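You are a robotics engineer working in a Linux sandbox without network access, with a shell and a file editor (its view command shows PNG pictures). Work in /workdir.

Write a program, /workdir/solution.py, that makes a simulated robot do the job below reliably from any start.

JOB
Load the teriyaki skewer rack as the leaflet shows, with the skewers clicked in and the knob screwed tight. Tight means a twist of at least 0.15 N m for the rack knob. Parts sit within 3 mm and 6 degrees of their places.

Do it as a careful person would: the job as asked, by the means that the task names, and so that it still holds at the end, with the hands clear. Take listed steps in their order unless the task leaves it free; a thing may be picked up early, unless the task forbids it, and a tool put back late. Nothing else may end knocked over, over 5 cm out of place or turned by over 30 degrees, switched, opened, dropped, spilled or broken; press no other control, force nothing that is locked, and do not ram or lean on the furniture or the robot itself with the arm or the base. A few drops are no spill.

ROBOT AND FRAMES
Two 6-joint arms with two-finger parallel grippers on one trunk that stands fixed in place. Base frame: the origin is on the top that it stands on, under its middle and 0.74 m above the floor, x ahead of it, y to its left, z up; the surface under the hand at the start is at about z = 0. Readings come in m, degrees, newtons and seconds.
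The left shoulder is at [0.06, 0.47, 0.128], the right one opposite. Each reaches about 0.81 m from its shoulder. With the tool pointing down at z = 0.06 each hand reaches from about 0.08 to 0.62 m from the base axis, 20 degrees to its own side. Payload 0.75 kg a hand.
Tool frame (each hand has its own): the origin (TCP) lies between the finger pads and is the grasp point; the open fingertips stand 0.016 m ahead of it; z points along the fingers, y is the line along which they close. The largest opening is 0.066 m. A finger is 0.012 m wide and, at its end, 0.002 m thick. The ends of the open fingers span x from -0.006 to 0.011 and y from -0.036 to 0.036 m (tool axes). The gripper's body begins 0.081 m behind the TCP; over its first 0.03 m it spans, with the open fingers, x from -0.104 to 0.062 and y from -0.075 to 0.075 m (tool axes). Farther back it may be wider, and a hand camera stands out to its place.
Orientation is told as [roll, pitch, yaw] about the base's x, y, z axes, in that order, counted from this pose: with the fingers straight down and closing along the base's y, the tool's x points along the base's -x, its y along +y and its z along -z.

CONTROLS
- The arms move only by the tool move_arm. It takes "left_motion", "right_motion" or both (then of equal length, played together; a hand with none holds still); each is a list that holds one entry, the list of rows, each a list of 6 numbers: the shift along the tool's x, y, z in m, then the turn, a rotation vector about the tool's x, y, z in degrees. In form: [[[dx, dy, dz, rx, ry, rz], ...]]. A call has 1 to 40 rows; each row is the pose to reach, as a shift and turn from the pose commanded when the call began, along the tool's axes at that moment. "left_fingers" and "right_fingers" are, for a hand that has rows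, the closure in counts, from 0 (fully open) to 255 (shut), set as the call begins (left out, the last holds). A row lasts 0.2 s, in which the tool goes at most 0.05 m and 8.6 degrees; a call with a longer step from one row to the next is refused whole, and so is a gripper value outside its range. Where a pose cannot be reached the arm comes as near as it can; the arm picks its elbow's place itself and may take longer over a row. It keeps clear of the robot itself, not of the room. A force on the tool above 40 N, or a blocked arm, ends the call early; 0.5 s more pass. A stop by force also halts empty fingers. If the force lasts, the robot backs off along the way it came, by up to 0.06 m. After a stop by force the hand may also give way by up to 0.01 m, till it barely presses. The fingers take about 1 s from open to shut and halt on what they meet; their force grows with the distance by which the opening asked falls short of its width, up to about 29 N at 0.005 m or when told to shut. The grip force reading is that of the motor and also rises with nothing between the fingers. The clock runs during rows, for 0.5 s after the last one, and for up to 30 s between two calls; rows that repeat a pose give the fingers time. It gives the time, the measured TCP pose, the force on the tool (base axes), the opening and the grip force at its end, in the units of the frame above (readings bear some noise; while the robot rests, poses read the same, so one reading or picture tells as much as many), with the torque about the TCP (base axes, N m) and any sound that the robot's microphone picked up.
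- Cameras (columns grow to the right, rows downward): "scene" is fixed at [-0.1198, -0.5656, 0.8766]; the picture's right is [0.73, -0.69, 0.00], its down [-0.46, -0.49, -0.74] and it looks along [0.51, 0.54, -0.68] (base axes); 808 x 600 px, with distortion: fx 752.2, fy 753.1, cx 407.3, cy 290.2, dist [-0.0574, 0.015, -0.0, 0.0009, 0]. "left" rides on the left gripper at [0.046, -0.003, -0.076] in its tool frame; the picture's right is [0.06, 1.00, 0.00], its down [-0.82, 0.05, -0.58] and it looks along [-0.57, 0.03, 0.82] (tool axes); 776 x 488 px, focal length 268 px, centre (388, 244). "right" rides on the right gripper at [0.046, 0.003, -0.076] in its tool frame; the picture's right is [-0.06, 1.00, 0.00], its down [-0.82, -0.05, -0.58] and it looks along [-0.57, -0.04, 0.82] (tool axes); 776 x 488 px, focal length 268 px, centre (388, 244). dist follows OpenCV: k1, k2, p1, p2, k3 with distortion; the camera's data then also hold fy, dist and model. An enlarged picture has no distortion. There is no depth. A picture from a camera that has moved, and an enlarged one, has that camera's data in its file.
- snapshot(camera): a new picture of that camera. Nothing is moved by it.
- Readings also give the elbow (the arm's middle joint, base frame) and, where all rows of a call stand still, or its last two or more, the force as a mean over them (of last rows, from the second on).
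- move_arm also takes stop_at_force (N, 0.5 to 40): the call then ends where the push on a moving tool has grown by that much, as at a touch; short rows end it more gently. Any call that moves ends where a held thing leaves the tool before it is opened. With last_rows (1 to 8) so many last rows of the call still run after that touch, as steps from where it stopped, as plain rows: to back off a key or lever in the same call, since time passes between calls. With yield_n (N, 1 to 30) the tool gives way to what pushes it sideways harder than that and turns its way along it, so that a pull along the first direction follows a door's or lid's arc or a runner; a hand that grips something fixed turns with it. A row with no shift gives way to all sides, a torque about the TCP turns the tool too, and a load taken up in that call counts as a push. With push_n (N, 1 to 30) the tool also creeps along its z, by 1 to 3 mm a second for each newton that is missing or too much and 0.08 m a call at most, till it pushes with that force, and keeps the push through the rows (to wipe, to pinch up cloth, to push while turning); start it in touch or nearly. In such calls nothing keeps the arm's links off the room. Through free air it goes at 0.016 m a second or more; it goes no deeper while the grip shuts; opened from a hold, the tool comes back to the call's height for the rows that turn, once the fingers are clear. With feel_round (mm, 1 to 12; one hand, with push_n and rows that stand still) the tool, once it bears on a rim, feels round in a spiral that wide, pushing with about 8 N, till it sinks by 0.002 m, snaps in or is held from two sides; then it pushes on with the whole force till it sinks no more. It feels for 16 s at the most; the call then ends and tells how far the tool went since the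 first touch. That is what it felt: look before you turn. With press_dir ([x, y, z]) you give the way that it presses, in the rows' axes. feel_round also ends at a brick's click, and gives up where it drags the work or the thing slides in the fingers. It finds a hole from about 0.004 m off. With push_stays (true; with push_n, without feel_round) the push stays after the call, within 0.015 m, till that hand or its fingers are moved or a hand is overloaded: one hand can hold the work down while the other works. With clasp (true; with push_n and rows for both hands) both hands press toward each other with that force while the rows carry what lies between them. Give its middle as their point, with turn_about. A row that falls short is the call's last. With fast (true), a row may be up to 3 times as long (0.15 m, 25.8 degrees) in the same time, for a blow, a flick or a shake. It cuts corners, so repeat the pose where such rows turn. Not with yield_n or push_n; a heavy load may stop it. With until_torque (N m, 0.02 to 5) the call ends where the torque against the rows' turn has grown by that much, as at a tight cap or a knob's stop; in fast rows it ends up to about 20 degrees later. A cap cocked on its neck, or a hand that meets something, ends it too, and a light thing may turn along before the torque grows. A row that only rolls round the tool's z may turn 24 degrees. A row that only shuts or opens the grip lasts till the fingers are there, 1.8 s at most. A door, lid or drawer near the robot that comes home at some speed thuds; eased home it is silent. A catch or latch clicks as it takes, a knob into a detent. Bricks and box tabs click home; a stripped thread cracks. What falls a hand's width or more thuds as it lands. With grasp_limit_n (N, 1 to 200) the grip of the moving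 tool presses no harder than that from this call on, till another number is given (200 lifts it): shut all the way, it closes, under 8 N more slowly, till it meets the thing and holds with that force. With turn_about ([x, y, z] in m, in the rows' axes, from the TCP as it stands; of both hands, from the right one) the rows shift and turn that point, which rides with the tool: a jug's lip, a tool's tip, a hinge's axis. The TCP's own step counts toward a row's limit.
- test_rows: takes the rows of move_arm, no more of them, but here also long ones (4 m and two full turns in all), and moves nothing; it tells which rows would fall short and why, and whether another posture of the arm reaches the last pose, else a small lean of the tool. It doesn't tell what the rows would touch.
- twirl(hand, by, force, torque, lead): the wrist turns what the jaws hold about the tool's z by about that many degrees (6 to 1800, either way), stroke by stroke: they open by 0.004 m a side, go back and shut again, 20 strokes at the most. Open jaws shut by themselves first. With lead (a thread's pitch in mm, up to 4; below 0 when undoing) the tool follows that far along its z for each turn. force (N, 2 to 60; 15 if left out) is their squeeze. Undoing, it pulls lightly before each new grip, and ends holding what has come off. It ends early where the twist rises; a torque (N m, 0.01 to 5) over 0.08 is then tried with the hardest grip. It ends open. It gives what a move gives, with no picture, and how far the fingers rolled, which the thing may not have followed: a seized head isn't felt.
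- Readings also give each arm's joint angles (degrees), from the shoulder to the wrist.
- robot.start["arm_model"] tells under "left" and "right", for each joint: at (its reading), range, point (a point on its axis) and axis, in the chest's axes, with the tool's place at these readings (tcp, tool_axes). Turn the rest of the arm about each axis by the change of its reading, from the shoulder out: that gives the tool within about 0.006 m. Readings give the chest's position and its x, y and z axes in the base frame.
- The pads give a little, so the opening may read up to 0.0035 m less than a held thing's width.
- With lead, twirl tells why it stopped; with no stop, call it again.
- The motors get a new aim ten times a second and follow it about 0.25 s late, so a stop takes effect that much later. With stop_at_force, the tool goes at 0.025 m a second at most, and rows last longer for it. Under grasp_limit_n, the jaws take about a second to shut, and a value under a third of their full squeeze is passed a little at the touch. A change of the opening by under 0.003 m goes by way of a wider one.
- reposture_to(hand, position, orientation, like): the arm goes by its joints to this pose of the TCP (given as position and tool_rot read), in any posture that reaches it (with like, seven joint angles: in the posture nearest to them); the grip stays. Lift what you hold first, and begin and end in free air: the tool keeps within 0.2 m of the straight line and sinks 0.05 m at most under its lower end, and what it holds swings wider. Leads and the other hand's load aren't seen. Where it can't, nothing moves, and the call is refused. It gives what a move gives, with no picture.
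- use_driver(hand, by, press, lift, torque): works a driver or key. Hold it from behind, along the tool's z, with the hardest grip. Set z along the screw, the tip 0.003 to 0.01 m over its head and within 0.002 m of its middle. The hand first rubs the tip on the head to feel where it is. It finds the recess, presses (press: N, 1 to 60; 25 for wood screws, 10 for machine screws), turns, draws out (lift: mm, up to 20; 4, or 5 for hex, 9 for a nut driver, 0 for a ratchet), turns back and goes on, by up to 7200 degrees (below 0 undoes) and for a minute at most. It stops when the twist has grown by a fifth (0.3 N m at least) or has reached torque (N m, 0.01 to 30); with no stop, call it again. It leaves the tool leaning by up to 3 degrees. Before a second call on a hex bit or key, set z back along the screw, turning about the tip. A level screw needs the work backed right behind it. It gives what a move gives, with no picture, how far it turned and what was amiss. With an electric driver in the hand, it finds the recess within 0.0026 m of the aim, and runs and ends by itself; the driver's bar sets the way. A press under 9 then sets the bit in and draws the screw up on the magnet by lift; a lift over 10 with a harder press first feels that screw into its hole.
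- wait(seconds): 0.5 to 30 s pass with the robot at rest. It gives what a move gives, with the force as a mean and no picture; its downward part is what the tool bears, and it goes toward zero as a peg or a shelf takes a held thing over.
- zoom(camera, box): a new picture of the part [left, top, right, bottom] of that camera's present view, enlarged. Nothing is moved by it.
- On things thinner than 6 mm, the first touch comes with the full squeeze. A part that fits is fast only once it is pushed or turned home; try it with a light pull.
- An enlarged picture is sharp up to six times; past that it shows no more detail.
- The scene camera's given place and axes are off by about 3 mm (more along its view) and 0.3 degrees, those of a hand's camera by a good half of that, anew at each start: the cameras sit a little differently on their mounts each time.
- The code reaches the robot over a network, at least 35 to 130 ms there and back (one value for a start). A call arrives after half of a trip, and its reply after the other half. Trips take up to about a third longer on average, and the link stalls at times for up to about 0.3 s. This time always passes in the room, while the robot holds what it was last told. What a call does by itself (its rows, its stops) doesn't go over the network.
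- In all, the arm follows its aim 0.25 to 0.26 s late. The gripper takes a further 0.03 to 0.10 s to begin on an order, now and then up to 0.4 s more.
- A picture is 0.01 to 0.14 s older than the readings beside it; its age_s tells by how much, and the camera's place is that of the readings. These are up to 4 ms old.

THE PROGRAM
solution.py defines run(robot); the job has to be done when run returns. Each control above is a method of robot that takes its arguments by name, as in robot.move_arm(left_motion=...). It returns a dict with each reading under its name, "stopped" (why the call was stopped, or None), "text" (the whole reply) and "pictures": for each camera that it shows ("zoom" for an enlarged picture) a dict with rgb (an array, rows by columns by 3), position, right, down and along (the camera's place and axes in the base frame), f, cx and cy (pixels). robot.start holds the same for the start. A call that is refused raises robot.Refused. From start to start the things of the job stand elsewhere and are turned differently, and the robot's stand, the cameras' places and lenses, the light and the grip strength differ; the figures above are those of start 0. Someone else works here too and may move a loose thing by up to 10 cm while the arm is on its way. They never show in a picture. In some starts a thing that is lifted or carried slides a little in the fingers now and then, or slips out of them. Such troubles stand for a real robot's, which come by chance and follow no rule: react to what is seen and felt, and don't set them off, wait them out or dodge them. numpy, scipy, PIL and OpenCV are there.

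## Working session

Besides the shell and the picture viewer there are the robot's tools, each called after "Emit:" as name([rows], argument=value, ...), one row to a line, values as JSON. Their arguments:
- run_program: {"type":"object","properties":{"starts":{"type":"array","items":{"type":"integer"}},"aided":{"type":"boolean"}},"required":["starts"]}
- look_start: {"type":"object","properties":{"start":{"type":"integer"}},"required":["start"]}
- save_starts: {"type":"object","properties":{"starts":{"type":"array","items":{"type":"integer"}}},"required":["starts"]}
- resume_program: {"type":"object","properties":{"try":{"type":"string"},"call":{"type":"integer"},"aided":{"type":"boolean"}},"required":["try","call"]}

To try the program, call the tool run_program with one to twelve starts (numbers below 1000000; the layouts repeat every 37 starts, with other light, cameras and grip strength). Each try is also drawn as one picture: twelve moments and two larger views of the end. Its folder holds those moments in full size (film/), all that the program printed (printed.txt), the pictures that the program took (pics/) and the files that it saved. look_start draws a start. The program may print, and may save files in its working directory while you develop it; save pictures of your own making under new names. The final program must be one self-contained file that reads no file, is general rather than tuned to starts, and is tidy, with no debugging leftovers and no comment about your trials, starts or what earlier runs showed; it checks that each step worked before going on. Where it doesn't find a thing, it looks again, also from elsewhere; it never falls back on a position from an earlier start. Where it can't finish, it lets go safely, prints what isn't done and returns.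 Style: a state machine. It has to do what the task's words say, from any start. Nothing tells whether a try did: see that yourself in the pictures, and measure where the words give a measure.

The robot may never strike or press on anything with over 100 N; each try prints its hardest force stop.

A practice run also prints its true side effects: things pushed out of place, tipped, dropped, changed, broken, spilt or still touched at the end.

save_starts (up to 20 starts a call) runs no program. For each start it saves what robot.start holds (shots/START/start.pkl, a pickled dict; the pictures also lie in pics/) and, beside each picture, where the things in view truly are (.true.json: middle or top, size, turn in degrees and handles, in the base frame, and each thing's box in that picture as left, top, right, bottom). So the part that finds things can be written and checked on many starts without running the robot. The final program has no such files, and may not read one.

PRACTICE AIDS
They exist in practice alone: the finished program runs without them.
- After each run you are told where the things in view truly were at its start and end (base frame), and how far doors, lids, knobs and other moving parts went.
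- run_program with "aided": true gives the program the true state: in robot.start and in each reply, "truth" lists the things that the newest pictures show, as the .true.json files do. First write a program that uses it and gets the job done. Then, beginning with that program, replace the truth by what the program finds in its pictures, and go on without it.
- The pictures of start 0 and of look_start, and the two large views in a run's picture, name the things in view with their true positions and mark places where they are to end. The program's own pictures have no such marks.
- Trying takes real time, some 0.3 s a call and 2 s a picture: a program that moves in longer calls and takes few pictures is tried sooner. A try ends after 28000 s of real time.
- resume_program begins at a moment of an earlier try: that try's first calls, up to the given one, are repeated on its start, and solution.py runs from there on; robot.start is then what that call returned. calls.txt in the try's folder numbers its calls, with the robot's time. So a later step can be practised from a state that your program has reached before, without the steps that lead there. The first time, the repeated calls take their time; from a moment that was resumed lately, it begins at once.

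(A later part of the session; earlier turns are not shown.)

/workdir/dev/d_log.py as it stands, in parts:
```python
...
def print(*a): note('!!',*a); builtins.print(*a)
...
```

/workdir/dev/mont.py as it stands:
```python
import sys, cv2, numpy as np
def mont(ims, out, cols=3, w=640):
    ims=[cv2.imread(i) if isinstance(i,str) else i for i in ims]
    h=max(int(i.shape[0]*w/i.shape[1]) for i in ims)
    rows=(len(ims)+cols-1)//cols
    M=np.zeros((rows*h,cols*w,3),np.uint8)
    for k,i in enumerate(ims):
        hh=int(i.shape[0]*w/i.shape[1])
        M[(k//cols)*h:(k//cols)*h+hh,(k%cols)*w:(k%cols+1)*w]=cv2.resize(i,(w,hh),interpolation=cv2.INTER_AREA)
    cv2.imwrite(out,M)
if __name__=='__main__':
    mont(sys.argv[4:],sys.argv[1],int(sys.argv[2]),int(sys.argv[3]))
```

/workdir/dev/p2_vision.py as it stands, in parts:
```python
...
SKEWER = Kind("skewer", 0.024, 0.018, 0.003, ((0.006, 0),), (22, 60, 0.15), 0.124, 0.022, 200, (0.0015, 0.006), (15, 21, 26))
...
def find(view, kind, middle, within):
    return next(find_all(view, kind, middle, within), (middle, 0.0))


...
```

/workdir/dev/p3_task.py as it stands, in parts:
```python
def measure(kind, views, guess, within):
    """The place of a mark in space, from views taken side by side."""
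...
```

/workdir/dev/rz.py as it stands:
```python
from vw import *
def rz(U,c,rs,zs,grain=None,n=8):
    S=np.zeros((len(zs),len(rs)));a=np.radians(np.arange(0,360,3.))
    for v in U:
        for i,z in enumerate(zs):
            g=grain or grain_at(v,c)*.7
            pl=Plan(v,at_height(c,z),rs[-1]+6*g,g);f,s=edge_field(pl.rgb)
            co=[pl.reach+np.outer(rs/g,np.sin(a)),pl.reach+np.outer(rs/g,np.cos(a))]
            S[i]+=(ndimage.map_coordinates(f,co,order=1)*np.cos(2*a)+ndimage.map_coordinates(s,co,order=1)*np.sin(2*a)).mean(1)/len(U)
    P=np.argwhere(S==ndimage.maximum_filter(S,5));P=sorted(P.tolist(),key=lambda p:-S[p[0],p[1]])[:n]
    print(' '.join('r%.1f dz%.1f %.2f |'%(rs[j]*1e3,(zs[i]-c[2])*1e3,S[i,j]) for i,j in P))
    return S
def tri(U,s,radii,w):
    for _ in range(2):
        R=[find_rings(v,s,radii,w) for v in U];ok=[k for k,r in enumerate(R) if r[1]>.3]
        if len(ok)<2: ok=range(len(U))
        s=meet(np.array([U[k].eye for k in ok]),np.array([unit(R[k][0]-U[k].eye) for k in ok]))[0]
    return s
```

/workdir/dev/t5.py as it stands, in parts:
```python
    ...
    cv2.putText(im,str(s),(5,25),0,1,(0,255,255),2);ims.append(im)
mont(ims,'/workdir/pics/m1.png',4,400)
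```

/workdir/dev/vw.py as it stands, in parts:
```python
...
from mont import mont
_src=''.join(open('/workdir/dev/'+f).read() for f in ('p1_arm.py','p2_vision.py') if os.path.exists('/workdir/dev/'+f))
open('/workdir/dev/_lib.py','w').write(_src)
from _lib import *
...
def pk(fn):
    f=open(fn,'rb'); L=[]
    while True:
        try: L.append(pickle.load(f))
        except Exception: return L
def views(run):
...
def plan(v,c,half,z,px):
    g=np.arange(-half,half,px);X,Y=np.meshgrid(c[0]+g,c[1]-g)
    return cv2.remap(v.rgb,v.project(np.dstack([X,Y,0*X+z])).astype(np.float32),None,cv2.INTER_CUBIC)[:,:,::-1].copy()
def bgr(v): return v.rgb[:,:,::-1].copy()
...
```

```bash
            print(f"{state.__name__}: {trouble}")
            job.setbacks += 1
            state = job.recover
    if job.steps:
        print("Not done:", ", ".join(kind.name for kind, _ in job.steps))
E
cat > d_log.py <<'E'


import pickle, time, builtins, sys, traceback, io
np.set_printoptions(precision=2,suppress=True,linewidth=200)
_out=open('out.txt','w')
class Log:
    me=None
    def __init__(s,robot):
        s.r=robot; s.start=robot.start; s.Refused=robot.Refused; s.n=0; Log.me=s; s.clock=0
        s.f=open('log.pkl','wb'); s.put('start',{},robot.start,0)
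    def put(s,name,kw,rep,dt):
        d={k:v for k,v in rep.items() if k!='pictures'}
        d['pictures']={c:{k:v for k,v in p.items() if k!='rgb'} for c,p in rep.get('pictures',{}).items()}
        pickle.dump((s.n,name,kw,d,dt),s.f); s.f.flush(); s.n+=1; s.clock=rep.get('clock',s.clock)
        if name not in('zoom','snapshot','test_rows','start'):
            x=[l for l in rep['text'].split('\n') if not l.startswith(('left_','right_','chest','clock','left joints','right joints'))]
            if x or rep['stopped']: note('  >>',name,rep['stopped'],x)
    def __getattr__(s,name):
        def f(**kw):
            t=time.time(); rep=getattr(s.r,name)(**kw); s.put(name,kw,rep,time.time()-t); return rep
        return f
def note(*a): builtins.print('[%d]'%(Log.me.n-1),*a,file=_out,flush=True)
def print(*a): note('!!',*a); builtins.print(*a)
_vf=open('views.pkl','wb')
def _wrap(fn):
    def g(self,*a,**k):
        v=fn(self,*a,**k); d=dict(v.__dict__); d.pop('rgb'); d['n']=Log.me.n-1; d['side']=self.side; d['errors']=self.errors; d['gap']=self.gap;d['nominal']=self.nominal_mount
        d['by']=sys._getframe(1).f_code.co_name; d['args']=a; d['kind']=_now[0]; d['state']=_now[1]
        pickle.dump(d,_vf); _vf.flush(); return v
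    return g
Arm.look=_wrap(Arm.look); Arm.look_closely=_wrap(Arm.look_closely)
_now=['','']
def _state(job):
    r=job.rack
    return dict(arms={a.side:dict(errors=a.errors.tolist(),cast=a.cast.tolist(),bias=a.bias.tolist(),command=a.command.tolist(),told=[m.tolist() for m in a.told_mount]) for a in (job.left,job.right)},
        arm=job.arm.side,left=len(job.steps),seen=[(s.kind.name,s.mark.tolist(),float(s.yaw)) for s in job.sightings],vacated=[v.tolist() for v in job.vacated],
        rack=dict(centre=r.centre.tolist(),seats=r.seats.tolist(),stud=r.stud.tolist()),yaw=float(r.yaw))
def _restore(job,S):
    K={k.name:k for k in PARTS}
    for a in (job.left,job.right):
        d=S['arms'][a.side]
        for k in ('errors','cast','bias','command'): setattr(a,k,np.array(d[k]))
        a.told_mount=tuple(np.array(m) for m in d['told']); a.nominal_mount=a.nominal_mount[0],a.told_mount[1]; a.read(a.reply)
    job.arm=getattr(job,S['arm'])
    while len(job.steps)>S['left']: job.next_step()
    job.rack.braced=S['left']<2
    job.sightings=[Sighting(K[n],np.array(m),y) for n,m,y in S['seen']]; job.vacated=[np.array(v) for v in S['vacated']]
    for k,v in S['rack'].items(): setattr(job.rack,k,np.array(v))
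    job.rack.yaw=S['yaw']
RESUME=None; STOP_AT=0; HOOK=None
def run(robot):
    if 'left_position' not in robot.start: robot.start.update(robot.wait(seconds=.5))
    robot=Log(robot)
    for c in ('left','right'):
        if c not in robot.start['pictures']: robot.start['pictures'][c]=robot.snapshot(camera=c)['pictures'][c]
    job=Job(robot); state=job.start; t0=time.time(); sf=open('states.txt','w')
    if RESUME: _restore(job,RESUME); state=job.choose_part
    if HOOK: state=HOOK(job) or state
    while state and job.setbacks<PATIENCE+3:
        _now[:]=job.kind.name if job.steps else '',state.__name__
        if state.__name__=='choose_part':
            note('=====',len(job.steps),_now[0],job.seat,'clock',robot.clock,'real',round(time.time()-t0))
            builtins.print(robot.n-1,_state(job),file=sf,flush=True)
            if len(job.steps)<=STOP_AT: break
        try: state=state()
        except (Setback,robot.Refused) as trouble:
            print(f"{state.__name__}: {trouble}"); job.setbacks+=1; state=job.recover
        except Exception:
            note(traceback.format_exc()); raise
    note('END',len(job.steps),'clock',robot.clock,'real',round(time.time()-t0))
E
cat > build.sh <<'E'
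#!/bin/bash
# usage: build.sh [run call] ; extra python lines in $X
cd /workdir/dev
cat p1_arm.py p2_vision.py p3_task.py d_log.py > ../solution.py
if [ -n "$1" ]; then echo "RESUME=$(grep "^$2 " ../runs/$1/states.txt | tail -1 | cut -d' ' -f2-)" >> ../solution.py; fi
echo -e "$X" >> ../solution.py
python -m py_compile ../solution.py
E
chmod +x build.sh; X="PATIENCE=3" ./build.sh; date
```

```text
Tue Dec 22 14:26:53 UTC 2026
```

Emit:
run_program(starts=[0])

```text
start 0: the program ran to its end; ended at 1128 s after 789 calls; force stops 0; side effects: none; picture: runs/023_start0/film.png
truly, at the start (base frame, m): skewer rack middle [0.361, 0.145, 0.094], turned -90.0 degrees; chicken chunk middle [0.22, 0.445, 0.02], turned 107.0 degrees; chicken chunk middle [0.241, 0.376, 0.02], turned 154.0 degrees; chicken chunk middle [0.262, 0.307, 0.02], turned -159.0 degrees; mushroom cap middle [0.25, -0.027, 0.021], turned 118.0 degrees; mushroom cap middle [0.247, -0.099, 0.021], turned 165.0 degrees; mushroom cap middle [0.243, -0.171, 0.021], turned -148.0 degrees; chicken chunk middle [0.289, 0.466, 0.02], turned 169.0 degrees; chicken chunk middle [0.31, 0.397, 0.02], turned -144.0 degrees; chicken chunk middle [0.331, 0.328, 0.02], turned -97.0 degrees; pineapple chunk middle [0.32, -0.031, 0.018], turned -180.0 degrees; pineapple chunk middle [0.317, -0.104, 0.018], turned -133.0 degrees; pineapple chunk middle [0.315, -0.176, 0.018], turned -86.0 degrees; broccoli crown middle [0.394, -0.034, 0.029], turned -149.0 degrees; broccoli crown middle [0.39, -0.106, 0.029], turned -102.0 degrees; broccoli crown middle [0.387, -0.178, 0.029], turned -55.0 degrees
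truly, at the end (base frame, m): skewer rack middle [0.361, 0.145, 0.094], turned -90.0 degrees; chicken chunk middle [0.22, 0.445, 0.02], turned 107.0 degrees; chicken chunk middle [0.389, 0.094, 0.042], turned 132.0 degrees; chicken chunk middle [0.39, 0.196, 0.042], turned 175.0 degrees; mushroom cap middle [0.391, 0.094, 0.065], turned 141.0 degrees; mushroom cap middle [0.304, 0.144, 0.065], turned 180.0 degrees; mushroom cap middle [0.388, 0.196, 0.065], turned -110.0 degrees; chicken chunk middle [0.303, 0.145, 0.042], turned 128.0 degrees; chicken chunk middle [0.39, 0.094, 0.088], turned -179.0 degrees; chicken chunk middle [0.304, 0.145, 0.088], turned -126.0 degrees; pineapple chunk middle [0.32, -0.031, 0.018], turned -180.0 degrees; pineapple chunk middle [0.318, -0.104, 0.018], turned -133.0 degrees; pineapple chunk middle [0.315, -0.176, 0.018], turned -86.0 degrees; broccoli crown middle [0.394, -0.034, 0.029], turned -149.0 degrees; broccoli crown middle [0.39, -0.106, 0.029], turned -102.0 degrees; broccoli crown middle [0.387, -0.178, 0.029], turned -55.0 degrees
pick: the arm fell short
pick: stopped in row 10 (left hand): the held thing left the tool; the commanded pose is now the measured one
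pick: the arm fell short
choose_part: no chicken is within reach
choose_part: no chicken is within reach
search: no chicken is to be seen
```

```bash
cd /workdir; cut -c1-170 runs/$(ls runs | tail -1)/out.txt | head -150
```

```text
[21] calibrated right [-4.07655701943131e-08, 0.003565119228923708, -0.008932424603537315, -0.028264264077962117, 0.030284370232549346, -0.07218465152440053, 0.0015842479
[23] seen pi(319,-107) pi(324,-35) mu(248,-103) mu(252,-31) br(377,-37)
[25] seen pi(323,-35) br(395,-41) br(390,-111) mu(252,-31) ch(527,-14)
[27] seen pi(315,-179) pi(320,-107) br(392,-112) br(385,-191)
[29] seen mu(243,-175) pi(315,-179) pi(319,-107) mu(247,-103) br(375,-182)
[54] calibrated left [-8.466789334478583e-08, -0.002036483713622481, 0.002141991762700957, -0.018929895371174062, 0.001950496426490583, -0.011977623312705969, 0.000369436
[56] seen kn(189,196)
[58] seen 
[60] seen sk(409,280) sk(409,320) sk(408,364)
[62] seen sp(477,467) sk(410,363)
[64] seen ch(287,463) ch(308,394) ch(239,374) ch(328,326) sk(409,362) ch(219,442)
[66] seen ch(259,305) kn(189,198) ch(307,394) ch(327,325) ch(239,373)
[72] measure rack [357.34 141.71  29.52] [0.5  0.47] 0.01
[72] measure rack [357.41 141.64  29.55] [0.52 0.5 ] 0.0
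[72] rack [357.41 141.64  29.55] -0.35 3.44
[72] ===== 20 skewer 0 clock 129.2 real 108
[74] grasp left [408.97 280.08  24.  ] 15 75
[76] seen sk(410,322) sk(408,279)
[81] measure skewer [407.05 279.54  24.01] [0.46 0.5 ] 0.39
[81] measure skewer [406.99 279.42  24.21] [0.45 0.5 ] 0.34
[91] at grasp [-0.08 -0.18  0.46] [ 2.  -1.4  1.3]
[93] held [-1.11  0.6   0.29] 0.35 0.0033
[99] held [-1.17 -0.8   0.32] 0.57 0.0033
[99] socket [-0.42  0.07  0.  ] 0.35
[111] over socket [ 0.06  0.17 19.85]
[121]   >> move_arm None ['heard: snap']
[121] in socket [ 0.53 -0.94 -1.16] [ 1.4 -0.7  7.9]
[126] rod 0 [ 0.  -0.2  0. ] [ 0.  -0.2  0. ] 0.59
[128] rod 0 [0. 0. 0.] [-0.2   0.03  0.  ] 0.49
[128] seat 0 [-0.23 -0.2 ]
[128] ===== 19 skewer 1 clock 200.6 real 152
[130] grasp left [409.72 321.69  24.  ] 15 75
[132] seen sk(408,362) sk(409,321)
[137] measure skewer [406.43 321.24  24.82] [0.44 0.48] 0.54
[137] measure skewer [406.43 321.27  24.61] [0.44 0.48] 0.46
[142] at grasp [ 0.56 -0.47  0.43] [ 1.3 -1.7  1.2]
[144] held [-0.86  1.05  0.22] 0.45 0.0031
[150] held [-0.1  -1.68  0.03] 0.41 0.0031
[150] socket [-0.54  0.11  0.  ] 0.38
[153] over socket [ 0.24  0.46 21.45]
[163]   >> move_arm None ['heard: snap']
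[163] in socket [ 0.13 -0.36 -0.02] [1.  1.5 3.8]
[168] rod 1 [0.01 0.1  0.  ] [-0.01 -0.2   0.  ] 0.6
[170] rod 1 [-0.39  0.08  0.  ] [-0.39  0.08  0.  ] 0.6
[170] seat 1 [-0.45 -0.17]
[170] ===== 18 skewer 2 clock 257.0 real 188
[172] grasp left [408.08 362.49  24.  ] 15 0
[174] seen sk(409,364)
[179] measure skewer [409.04 363.12  19.89] [0.43 0.47] 0.94
[179] measure skewer [409.01 363.21  19.98] [0.47 0.47] 0.98
[184] at grasp [0.5  0.24 0.23] [1.3 0.2 2.2]
[186] held [-0.31 -1.18  0.08] 0.43 0.0032
[192] held [-1.01  0.07  0.27] 0.49 0.0032
[192] socket [-0.41  0.21  0.  ] 0.38
[196] over socket [ 0.35  0.02 20.38]
[208]   >> move_arm None ['heard: snap']
[208] in socket [ 1.25 -0.65 -5.5 ] [ 0.1 -1.3 10. ]
[213] rod 2 [0. 0. 0.] [ 0. -0.  0.] 0.59
[215] rod 2 [-0.4 -0.   0. ] [-0.4 -0.   0. ] 0.41
[215] seat 2 [-0.4  -0.07]
[215] ===== 17 chicken 0 clock 312.3 real 226
[217] grasp left [218.55 442.38  32.  ] 15 0
[219] seen ch(218,442)
[224] measure chicken [217.9  442.72  30.3 ] [0.45 0.43] 0.01
[224] measure chicken [217.86 442.72  30.21] [0.47 0.44] 0.03
[229]   >> move_arm None ["left hand out of reach, approached as far as the arm can: row 1 (row 1: the arm would meet the robot's body; short by 0.004 m and 0.0 degrees)"
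[229] !! pick: the arm fell short
[236] measure rack [357.51 141.86  29.14] [0.5  0.45] 0.09
[236] measure rack [357.55 141.81  29.13] [0.51 0.48] 0.07
[236] rack [357.55 141.81  29.13] -0.32 2.34
[238] rod 0 [ 0.  -0.2  0. ] [ 0.  -0.2  0. ] 0.64
[240] rod 0 [-0.59  0.09  0.  ] [-0.59  0.09  0.  ] 0.53
[240] seat 0 [-0.64 -0.21]
[242] rod 1 [0. 0. 0.] [ 0. -0.  0.] 0.57
[244] rod 1 [-0.2   0.04  0.  ] [-0.39  0.09  0.  ] 0.56
[244] seat 1 [-0.4   0.02]
[246] rod 2 [ 0.04 -0.2   0.  ] [ 0.04 -0.2   0.  ] 0.52
[248] rod 2 [-0.4  -0.01  0.  ] [-0.4  -0.01  0.  ] 0.44
[248] seat 2 [-0.4  -0.27]
[248] ===== 17 chicken 0 clock 358.7 real 256
[250] grasp left [238.52 373.34  32.  ] 15 0
[252] seen ch(238,373)
[257] measure chicken [238.15 373.63  30.29] [0.45 0.43] 0.02
[257] measure chicken [238.13 373.63  30.28] [0.47 0.44] 0.02
[262] at grasp [ 0.56  0.13 -1.08] [0.5 1.2 2.6]
[264] held [-0.06 -1.59  0.02] 0.44 0.0343
[268] held [-1.38 -0.7   0.38] 0.33 0.0342
[269] rod ahead [0. 0. 0.] [0. 0. 0.] 0.68
[273] over tip [ 0.72 -0.06  4.18] [ 4.1 -2.9 -0.2]
[280] on tip [ -0.34  -0.21 -13.29] [ 2.8 -3.8  2.4] 0.13913091700578803
[281]   down [ 0.59 -0.47  0.47] [ 1.9 -1.1  2.6]
[282]   down [ 0.43 -0.63  0.67] [ 0.2 -0.7  3.1]
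[283]   down [ 0.67 -0.18 -0.65] [0.4 0.7 2.5]
[284]   down [-0.37 -0.03 -0.64] [ 1.3 -1.   0.7]
[289] pile [ 0.02 -0.78  0.  ] 0.46
[289] ===== 16 chicken 1 clock 413.8 real 296
[291] grasp left [287.29 462.83  32.  ] 15 0
[293] seen ch(287,463)
[298] measure chicken [287.22 463.21  30.19] [0.45 0.44] 0.06
[298] measure chicken [287.25 463.23  30.05] [0.47 0.46] 0.06
[303] at grasp [-0.05  0.52  0.2 ] [1.3 1.7 2.8]
[305] held [-1.41 -0.67  0.38] 0.39 0.0348
[309] held [ 0.33 -0.48 -0.08] 0.4 0.0343
[310] rod ahead [-0.16 -0.13  0.  ] [-0.16 -0.13  0.  ] 0.67
[314] over tip [-0.14 -0.11  3.02] [ 2.3 -3.9 -0.5]
[321] on tip [ -0.48  -0.45 -13.37] [ 0.6 -1.3  0.9] 0.12413091700578803
[322]   down [ 0.99 -0.79  0.05] [ 0.4 -1.4  2. ]
[323]   down [ 0.06 -0.33 -0.16] [ 1.6 -0.8  1.8]
[324]   down [-0.36 -0.27 -0.07] [ 0.1 -1.5  2.8]
[325]   down [ 0.62  0.21 -0.11] [ 0.3 -0.8  2.8]
[330] pile [ 0.59 -0.45  0.  ] 0.44
[330] ===== 15 chicken 2 clock 469.4 real 335
[332] grasp left [258.72 304.64  32.  ] 15 0
[334] seen ch(259,305)
[339] measure chicken [258.71 304.67  30.24] [0.42 0.41] 0.02
[339] measure chicken [258.7  304.67  30.17] [0.43 0.42] 0.01
[344] at grasp [-0.25 -0.01 -1.32] [-1.  -0.6  2.3]
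[346] held [-0.1  -1.46  0.03] 0.36 0.0406
[350] held [-1.79 -0.4   0.49] 0.34 0.0406
[351] rod ahead [-0.18 -0.08  0.  ] [-0.37 -0.15  0.  ] 0.71
[355] over tip [-0.16  1.08  2.66] [0.2 0.2 0.9]
[361] on tip [ -0.31  -0.18 -11.91] [1.3 0.9 2.3] 0.12413091700578803
[362]   down [-0.15 -0.23  0.1 ] [ 0.7 -1.7  3.1]
[363]   down [-0.69  0.22  1.  ] [ 1.2 -0.2  1.7]
[364]   down [-0.23 -0.21  1.7 ] [ 0.8 -0.8  2.2]
[365]   down [-0.15 -0.45  1.11] [-0.1 -0.5  2.3]
[370] pile [0.15 0.38 0.  ] 0.46
[370] ===== 14 mushroom 0 clock 522.2 real 373
[372] grasp left [251.58 -31.02  32.  ] 15 0
[374] seen mu(245,-30)
[379] measure mushroom [245.1  -30.28  30.42] [0.41 0.45] 0.01
[379] measure mushroom [245.17 -30.3   30.31] [0.42 0.47] 0.0
[384] at grasp [0.77 0.31 0.3 ] [ 3.3 -7.8 -1.7]
[386] held [-0.35 -1.69  0.1 ] 0.26 0.0415
[390] held [-1.36 -0.37  0.37] 0.35 0.0412
[391] rod ahead [0. 0. 0.] [0. 0. 0.] 0.65
[394] over tip [-0.1  -0.15  4.47] [ 2.8 -3.2  2. ]
[401] on tip [ -0.36  -0.59 -13.72] [ 1.7 -1.7  2.1] 0.13913091700578803
[402]   down [-0.23 -0.15  0.18] [1.  0.2 2.7]
[403]   down [ 0.92 -0.21 -0.14] [ 0.8 -1.2  1.9]
[404]   down [ 0.06 -0.07 -0.84] [ 0.5 -0.7  1.6]
[405]   down [ 0.8  -0.62 -0.95] [ 1.6 -1.   2.1]
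[410] pile [ 1.07 -1.03  0.  ] 0.34
[410] ===== 13 mushroom 1 clock 573.8 real 412
[412] grasp left [ 247.31 -103.12   32.  ] 15 0
[414] seen mu(241,-102)
[419] measure mushroom [ 241.39 -102.38   29.94] [0.43 0.47] 0.0
[419] measure mushroom [ 241.3  -102.14   30.36] [0.44 0.43] 0.04
[423] at grasp [-0.55  1.01 -0.44] [-0.5  3.   1.4]
[425] held [ 0.86 -0.99 -0.22] 0.23 0.0424
```

```bash
cd /workdir; cut -c1-190 runs/023_start0/out.txt | tail -n +150 | grep -vE "down \[|rod [012]|seat [012]|measure rack|rod ahead|tip" | head -90; cd dev; cat > sv.py <<'E'
# sv.py run n0 n1 [cols] [width] : montage of the views logged between calls n0..n1 (or a python filter)
from vw import *
run=sys.argv[1]
V=views(run);V=[v for v in V if eval(sys.argv[2],dict(v=v,n=v.n,**{k:getattr(v,k,None) for k in('by','kind','state','side')}))]
ims=[]
for v in V:
    im=bgr(v);cv2.putText(im,'%d %s'%(v.n,v.by[:12]),(5,35),0,1.2,(0,255,255),2);ims.append(im)
print(len(ims));mont(ims,'/workdir/pics/m1.png',int(sys.argv[3]) if len(sys.argv)>3 else 5,int(sys.argv[4]) if len(sys.argv)>4 else 320)
E
```

```text
[425] held [ 0.86 -0.99 -0.22] 0.23 0.0424
[429] held [-0.96 -0.71  0.25] 0.38 0.0421
[450] pile [ 0.77 -1.05  0.  ] 0.33
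[450] ===== 12 mushroom 2 clock 627.1 real 460
[452] grasp left [ 243.38 -174.7    32.  ] 30 0
[454] seen mu(237,-173)
[459] measure mushroom [ 237.72 -174.46   30.11] [0.36 0.39] 0.09
[459] measure mushroom [ 237.72 -174.29   30.27] [0.36 0.39] 0.07
[468] at grasp [ 0.01 -0.25 -0.26] [-1.1 -2.6  2.7]
[470] held [-0.73 -1.38  0.43] 0.22 0.0413
[471]   >> move_arm stopped in row 10 (left hand): the held thing left the tool; the commanded pose is now the measured one ['stopped in row 10 (left hand): the held thing left the tool; the
[471] !! pick: stopped in row 10 (left hand): the held thing left the tool; the commanded pose is now the measured one
[478] rack [357.31 141.95  30.65] 0.36 0.82
[490] ===== 12 mushroom 2 clock 683.6 real 497
[492] seen ch(328,325)
[494] seen ch(392,192) sk(299,131) sk(403,70)
[496] seen ch(218,442) ch(307,394) ch(327,325) kn(187,209)
[498] seen sp(477,467) sk(423,387)
[500] seen kn(189,198)
[502] seen ch(218,443) ch(307,395)
[505] seen pi(324,-35) br(390,-111) br(394,-40) ch(378,95)
[507] seen pi(319,-107) pi(324,-35)
[509] seen pi(315,-179) pi(319,-107) pi(323,-35) br(384,-183) br(391,-112) br(389,-49)
[511] seen pi(320,-107) pi(315,-179) mu(242,-175)
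[511] ===== 12 mushroom 2 clock 735.8 real 546
[516] grasp right [ 242.28 -175.16   32.  ] 15 0
[518] seen mu(242,-175)
[523] measure mushroom [ 241.78 -175.31   31.53] [0.49 0.42] 0.0
[523] measure mushroom [ 241.79 -175.32   31.53] [0.49 0.42] 0.01
[529] at grasp [-0.3   0.09 -0.19] [0.1 2.  1.6]
[531] held [-1.23 -0.49  0.34] 0.26 0.0413
[547] ===== 12 mushroom 2 clock 787.0 real 586
[571] grasp left [243.97 -31.16  30.31] 36 -25
[574] seen mu(237,-31)
[579] measure mushroom [237.23 -30.59  30.89] [0.33 0.31] 0.05
[579] measure mushroom [237.25 -30.47  30.88] [0.33 0.34] 0.05
[584] at grasp [-0.15 -0.51 -0.16] [ 0.3 -1.6  2.3]
[586] held [-0.57 -1.27  0.41] 0.27 0.0412
[590] held [-2.11 -0.46  1.53] 0.35 0.0409
[610] pile [-1.66  0.82  0.  ] 0.4
[610] ===== 11 chicken 0 clock 854.1 real 639
[612] grasp left [218.04 442.63  32.  ] 15 0
[614] seen ch(218,442)
[619] measure chicken [217.62 442.55  30.84] [0.47 0.43] 0.03
[619] measure chicken [217.62 442.5   30.56] [0.48 0.44] 0.12
[624]   >> move_arm None ["left hand out of reach, approached as far as the arm can: row 1 (row 1: the arm would meet the robot's body; short by 0.003 m and 0.0 degrees)"]
[624] !! pick: the arm fell short
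[631] rack [357.32 141.72  29.87] 0.84 1.58
[643] ===== 11 chicken 0 clock 902.0 real 671
[645] grasp left [307.26 394.52  32.  ] 15 0
[647] seen ch(307,394)
[652] measure chicken [307.77 393.95  29.91] [0.44 0.42] 0.08
[652] measure chicken [307.74 393.97  29.81] [0.46 0.43] 0.07
[657] at grasp [-0.71 -0.07 -0.48] [1.1 0.9 2.5]
[659] held [ 0.56 -0.88 -0.15] 0.41 0.0399
[663] held [-1.1  -0.46  0.3 ] 0.32 0.0399
[684] pile [-0.12 -0.9   0.  ] 0.45
[684] ===== 10 chicken 1 clock 957.1 real 707
[686] grasp left [327.18 325.48  32.  ] 15 0
[688] seen ch(328,325)
[693] measure chicken [327.78 325.11  30.38] [0.43 0.42] 0.01
[693] measure chicken [327.83 325.08  30.23] [0.45 0.43] 0.0
[698] at grasp [-0.64 -0.64 -1.2 ] [0.  0.5 1.1]
[700] held [ 0.4  -1.12 -0.11] 0.33 0.0398
[704] held [-1.11 -0.57  0.3 ] 0.33 0.0397
[725] pile [0.83 0.44 0.  ] 0.42
[725] ===== 9 chicken 2 clock 1012.9 real 743
[725] !! choose_part: no chicken is within reach
[732] rack [357.3  141.84  30.15] 0.06 0.89
[744] ===== 9 chicken 2 clock 1038.2 real 760
[746] seen 
[748] seen ch(409,74) sk(401,192)
[748] ===== 9 chicken 2 clock 1045.6 real 769
[748] !! choose_part: no chicken is within reach
[755] rack [357.22 141.85  30.43] 0.4 0.91
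[767] ===== 9 chicken 2 clock 1073.0 real 788
[769] seen sk(385,181) mu(405,279)
[771] seen sp(477,466) mu(410,366)
[773] seen 
[775] seen kn(189,198)
[777] seen pi(317,-34) br(388,-36) ch(401,85) br(381,-89)
[779] seen pi(317,-34)
[782] seen pi(319,-107) pi(324,-35) br(391,-111) br(396,-40) br(385,-187)
[784] seen pi(315,-179) pi(320,-107) pi(324,-35) br(380,-179) br(379,-111)
[786] seen pi(315,-179) br(387,-184)
[788] seen pi(315,-179)
[788] !! search: no chicken is to be seen
[789] END 9 clock 1128.3 real 838
```

```bash
cd /workdir/dev; grep "^\[229\]" ../runs/023_start0/out.txt; cat > t5.py <<'E'
from rz import *
V=views('023_start0')
for n,x in ((81,[406.99,279.42,24.21]),(137,[406.43,321.27,24.61]),(179,[409.01,363.21,24])):
    U=[v for v in V if v.n in(n,n-2)];x=np.array(x)/1e3
    S=rz(U,x,np.arange(.003,.012,.0002),np.arange(0.008,.036,.0005),n=5)
L=pk('/workdir/runs/023_start0/log.pkl')
for n,name,kw,d,dt in L[225:232]: print(n,name,d.get('left_position'),np.array(kw.get('left_motion',[[[0]]])[0][-1])[:3]*1e3)
ims=[plan(v,v.args[0] if v.by=='approach' else v.args[0][0],.016,np.reshape(v.args[0],(-1,3))[0,2],.0001) for v in V if v.kind=='skewer' and v.by in('approach','look_at_held')]
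ims+=[cv2.resize(bgr(v)[:,144:-144],(320,320)) for v in V if v.n in(386,390,470,586,590,531)]
mont(ims,'/workdir/pics/m1.png',6,260)
import collections
T=collections.Counter();N=collections.Counter()
for n,name,kw,d,dt in L: T[name]+=dt;N[name]+=1
print(T,N)
E
python t5.py
```

```text
[229]   >> move_arm None ["left hand out of reach, approached as far as the arm can: row 1 (row 1: the arm would meet the robot's body; short by 0.004 m and 0.0 degrees)"]
[229] !! pick: the arm fell short
r6.2 dz-0.2 0.36 | r5.8 dz1.3 0.35 | r6.8 dz1.8 0.33 | r5.4 dz2.8 0.29 | r4.8 dz0.8 0.29 |
r5.8 dz-1.6 0.37 | r5.4 dz2.4 0.33 | r7.0 dz1.9 0.29 | r4.8 dz4.4 0.27 | r4.6 dz1.9 0.26 |
r6.6 dz-3.5 0.40 | r5.4 dz-2.5 0.37 | r5.0 dz-0.5 0.31 | r5.8 dz-0.5 0.30 | r7.4 dz-3.0 0.26 |
225 move_arm [0.2185, 0.4453, 0.079] [ -8.09 -28.65  17.61]
226 move_arm [0.2192, 0.445, 0.0407] [10.15 -0.25 37.22]
227 move_arm [0.2195, 0.4453, 0.0357] [ 1.56 -0.12  5.87]
228 move_arm [0.22, 0.4459, 0.0321] [ 1.2  -1.26  4.35]
229 move_arm [0.2196, 0.4456, 0.0319] [ 0.92 -1.39  2.53]
230 move_arm [0.2201, 0.4468, 0.2335] [ -55.04    5.46 -199.6 ]
231 move_arm [0.3589, 0.1429, 0.258] [-192.32 -274.81   18.58]
Counter({'move_arm': 541.1484282016754, 'zoom': 110.18727850914001, 'snapshot': 20.227433443069458, 'test_rows': 16.303717851638794, 'start': 0}) Counter({'move_arm': 530, 'zoom': 165, 'test_rows': 67, 'snapshot': 27, 'start': 1})
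```

View /workdir/pics/m1.png

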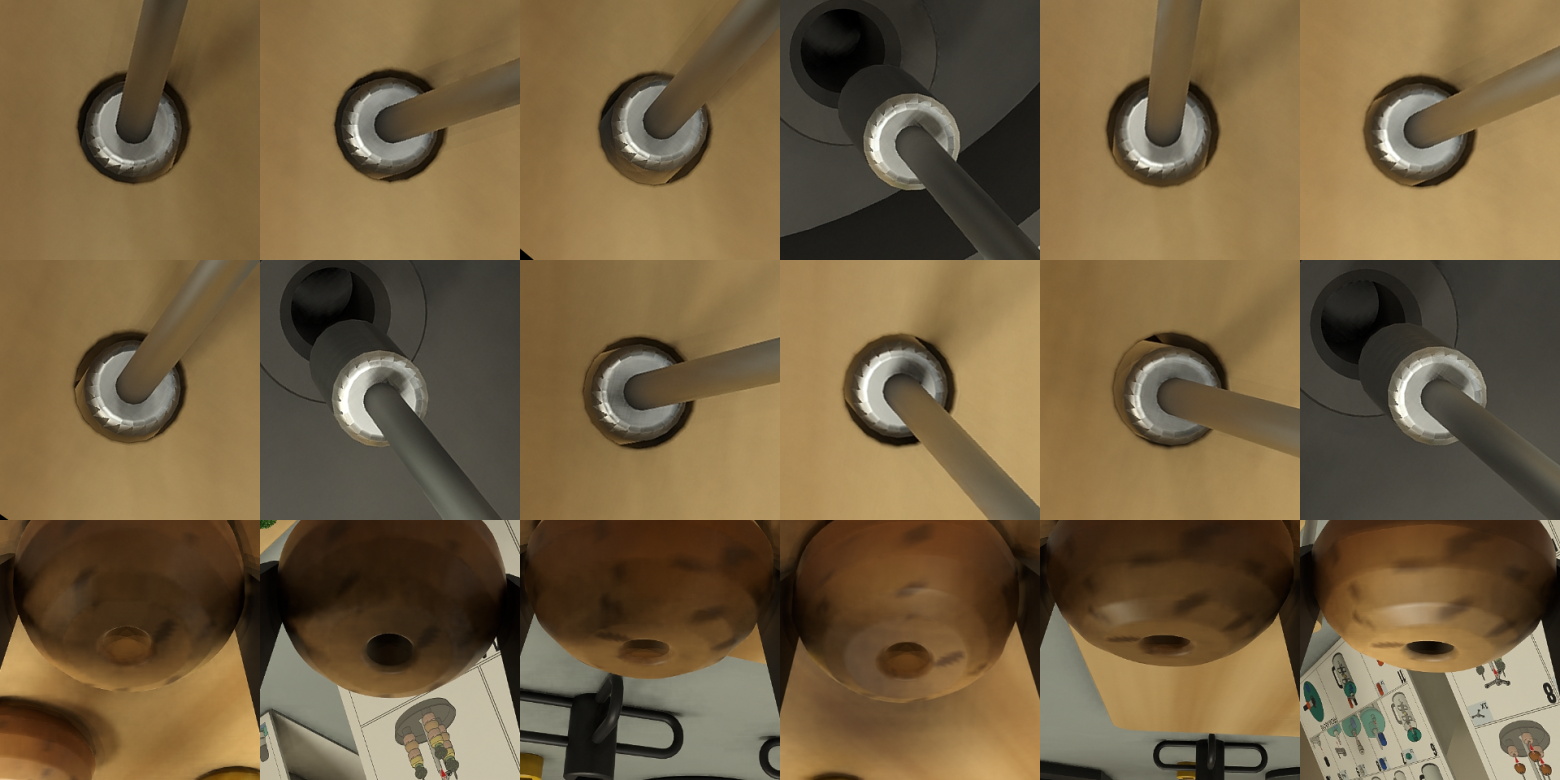

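```bash
cd /workdir/dev; sed -i "s/('p1_arm.py','p2_vision.py')/('p1_arm.py','p2_vision.py','p3_task.py')/; s/^open('\/workdir\/dev\/_lib.py','w').write(_src)/open('\/workdir\/dev\/_lib.py','w').write(_src+'\\\\ndef note(*a):\\\\n    if VERB: print(*a)\\\\nVERB=[]\\\\n')/" vw.py; cat > t5.py <<'E'
from rz import *
V=views('023_start0')
sets=[([v for v in V if v.n in(n,n-2)],np.array(x)/1e3) for n,x in ((81,[406.99,279.42,24.21]),(137,[406.43,321.27,24.61]),(179,[409.01,363.21,24]))]
for rings in (((.006,0),),((.0057,0),(.0045,-.001)),((.0057,0),(.0068,.0025)),((.0057,0),(.0068,.0025),(.0045,-.001)),((.0056,0),(.0068,.002),(.0045,-.001)),((.0068,.0025),)):
    k=SKEWER._replace(rings=rings);print(rings)
    o=[]
    for U,x in sets:
        try: p=measure(k,U,x,.01);o.append((p*1e3,round(find(U[0],k,p,.002)[1],2)))
        except Setback: o.append(None)
    print('  ',*o)
    print('  ',*[((find(v,k._replace(hues=None),v.args[0][0],.008)[0]-v.args[0][0])[:2]*1e3,round(find(v,k._replace(hues=None),v.args[0][0],.008)[1],2)) for v in V if v.n in(99,150,192)])
E
python t5.py
```

```text
((0.006, 0),)
   (array([406.99, 279.43,  24.1 ]), 0.45) (array([406.38, 321.27,  24.65]), 0.44) (array([409.04, 363.19,  19.89]), 0.46)
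   (array([ 0.19, -1.44]), 0.57) (array([-1.29, -1.08]), 0.41) (array([ 0.84, -0.63]), 0.49)
((0.0057, 0), (0.0045, -0.001))
   (array([407.96, 279.6 ,  23.78]), 0.33) (array([408.02, 321.46,  21.55]), 0.33) (array([408.09, 363.57,  24.67]), 0.36)
   (array([ 0.5 , -1.76]), 0.36) (array([-1.68, -0.89]), 0.31) (array([ 1.24, -0.94]), 0.32)
((0.0057, 0), (0.0068, 0.0025))
   (array([408.17, 279.64,  25.09]), 0.41) (array([407.53, 321.53,  25.75]), 0.4) (array([408.13, 363.56,  25.39]), 0.39)
   (array([ 0.15, -1.26]), 0.28) (array([-1.43, -0.88]), 0.22) (array([ 0.84, -0.21]), 0.25)
((0.0057, 0), (0.0068, 0.0025), (0.0045, -0.001))
   (array([408.2 , 279.66,  24.73]), 0.33) (array([407.51, 321.5 ,  25.52]), 0.32) (array([408.05, 363.6 ,  25.27]), 0.37)
   (array([ 0.45, -1.64]), 0.25) (array([-1.68, -0.89]), 0.22) (array([ 1.19, -0.81]), 0.22)
((0.0056, 0), (0.0068, 0.002), (0.0045, -0.001))
   (array([408.22, 279.67,  24.14]), 0.36) (array([407.54, 321.52,  24.86]), 0.35) (array([408.05, 363.6 ,  24.76]), 0.4)
   (array([-0.35, -1.27]), 0.26) (array([-1.77, -0.85]), 0.23) (array([0.73, 0.03]), 0.23)
((0.0068, 0.0025),)
   (array([408.2 , 279.66,  25.1 ]), 0.53) (array([407.56, 321.54,  25.66]), 0.5) (array([408.06, 363.6 ,  25.54]), 0.49)
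   (array([ 0.19, -2.86]), 0.2) (array([ 0.44, -3.4 ]), 0.16) (array([ 1.26, -2.01]), 0.2)
```

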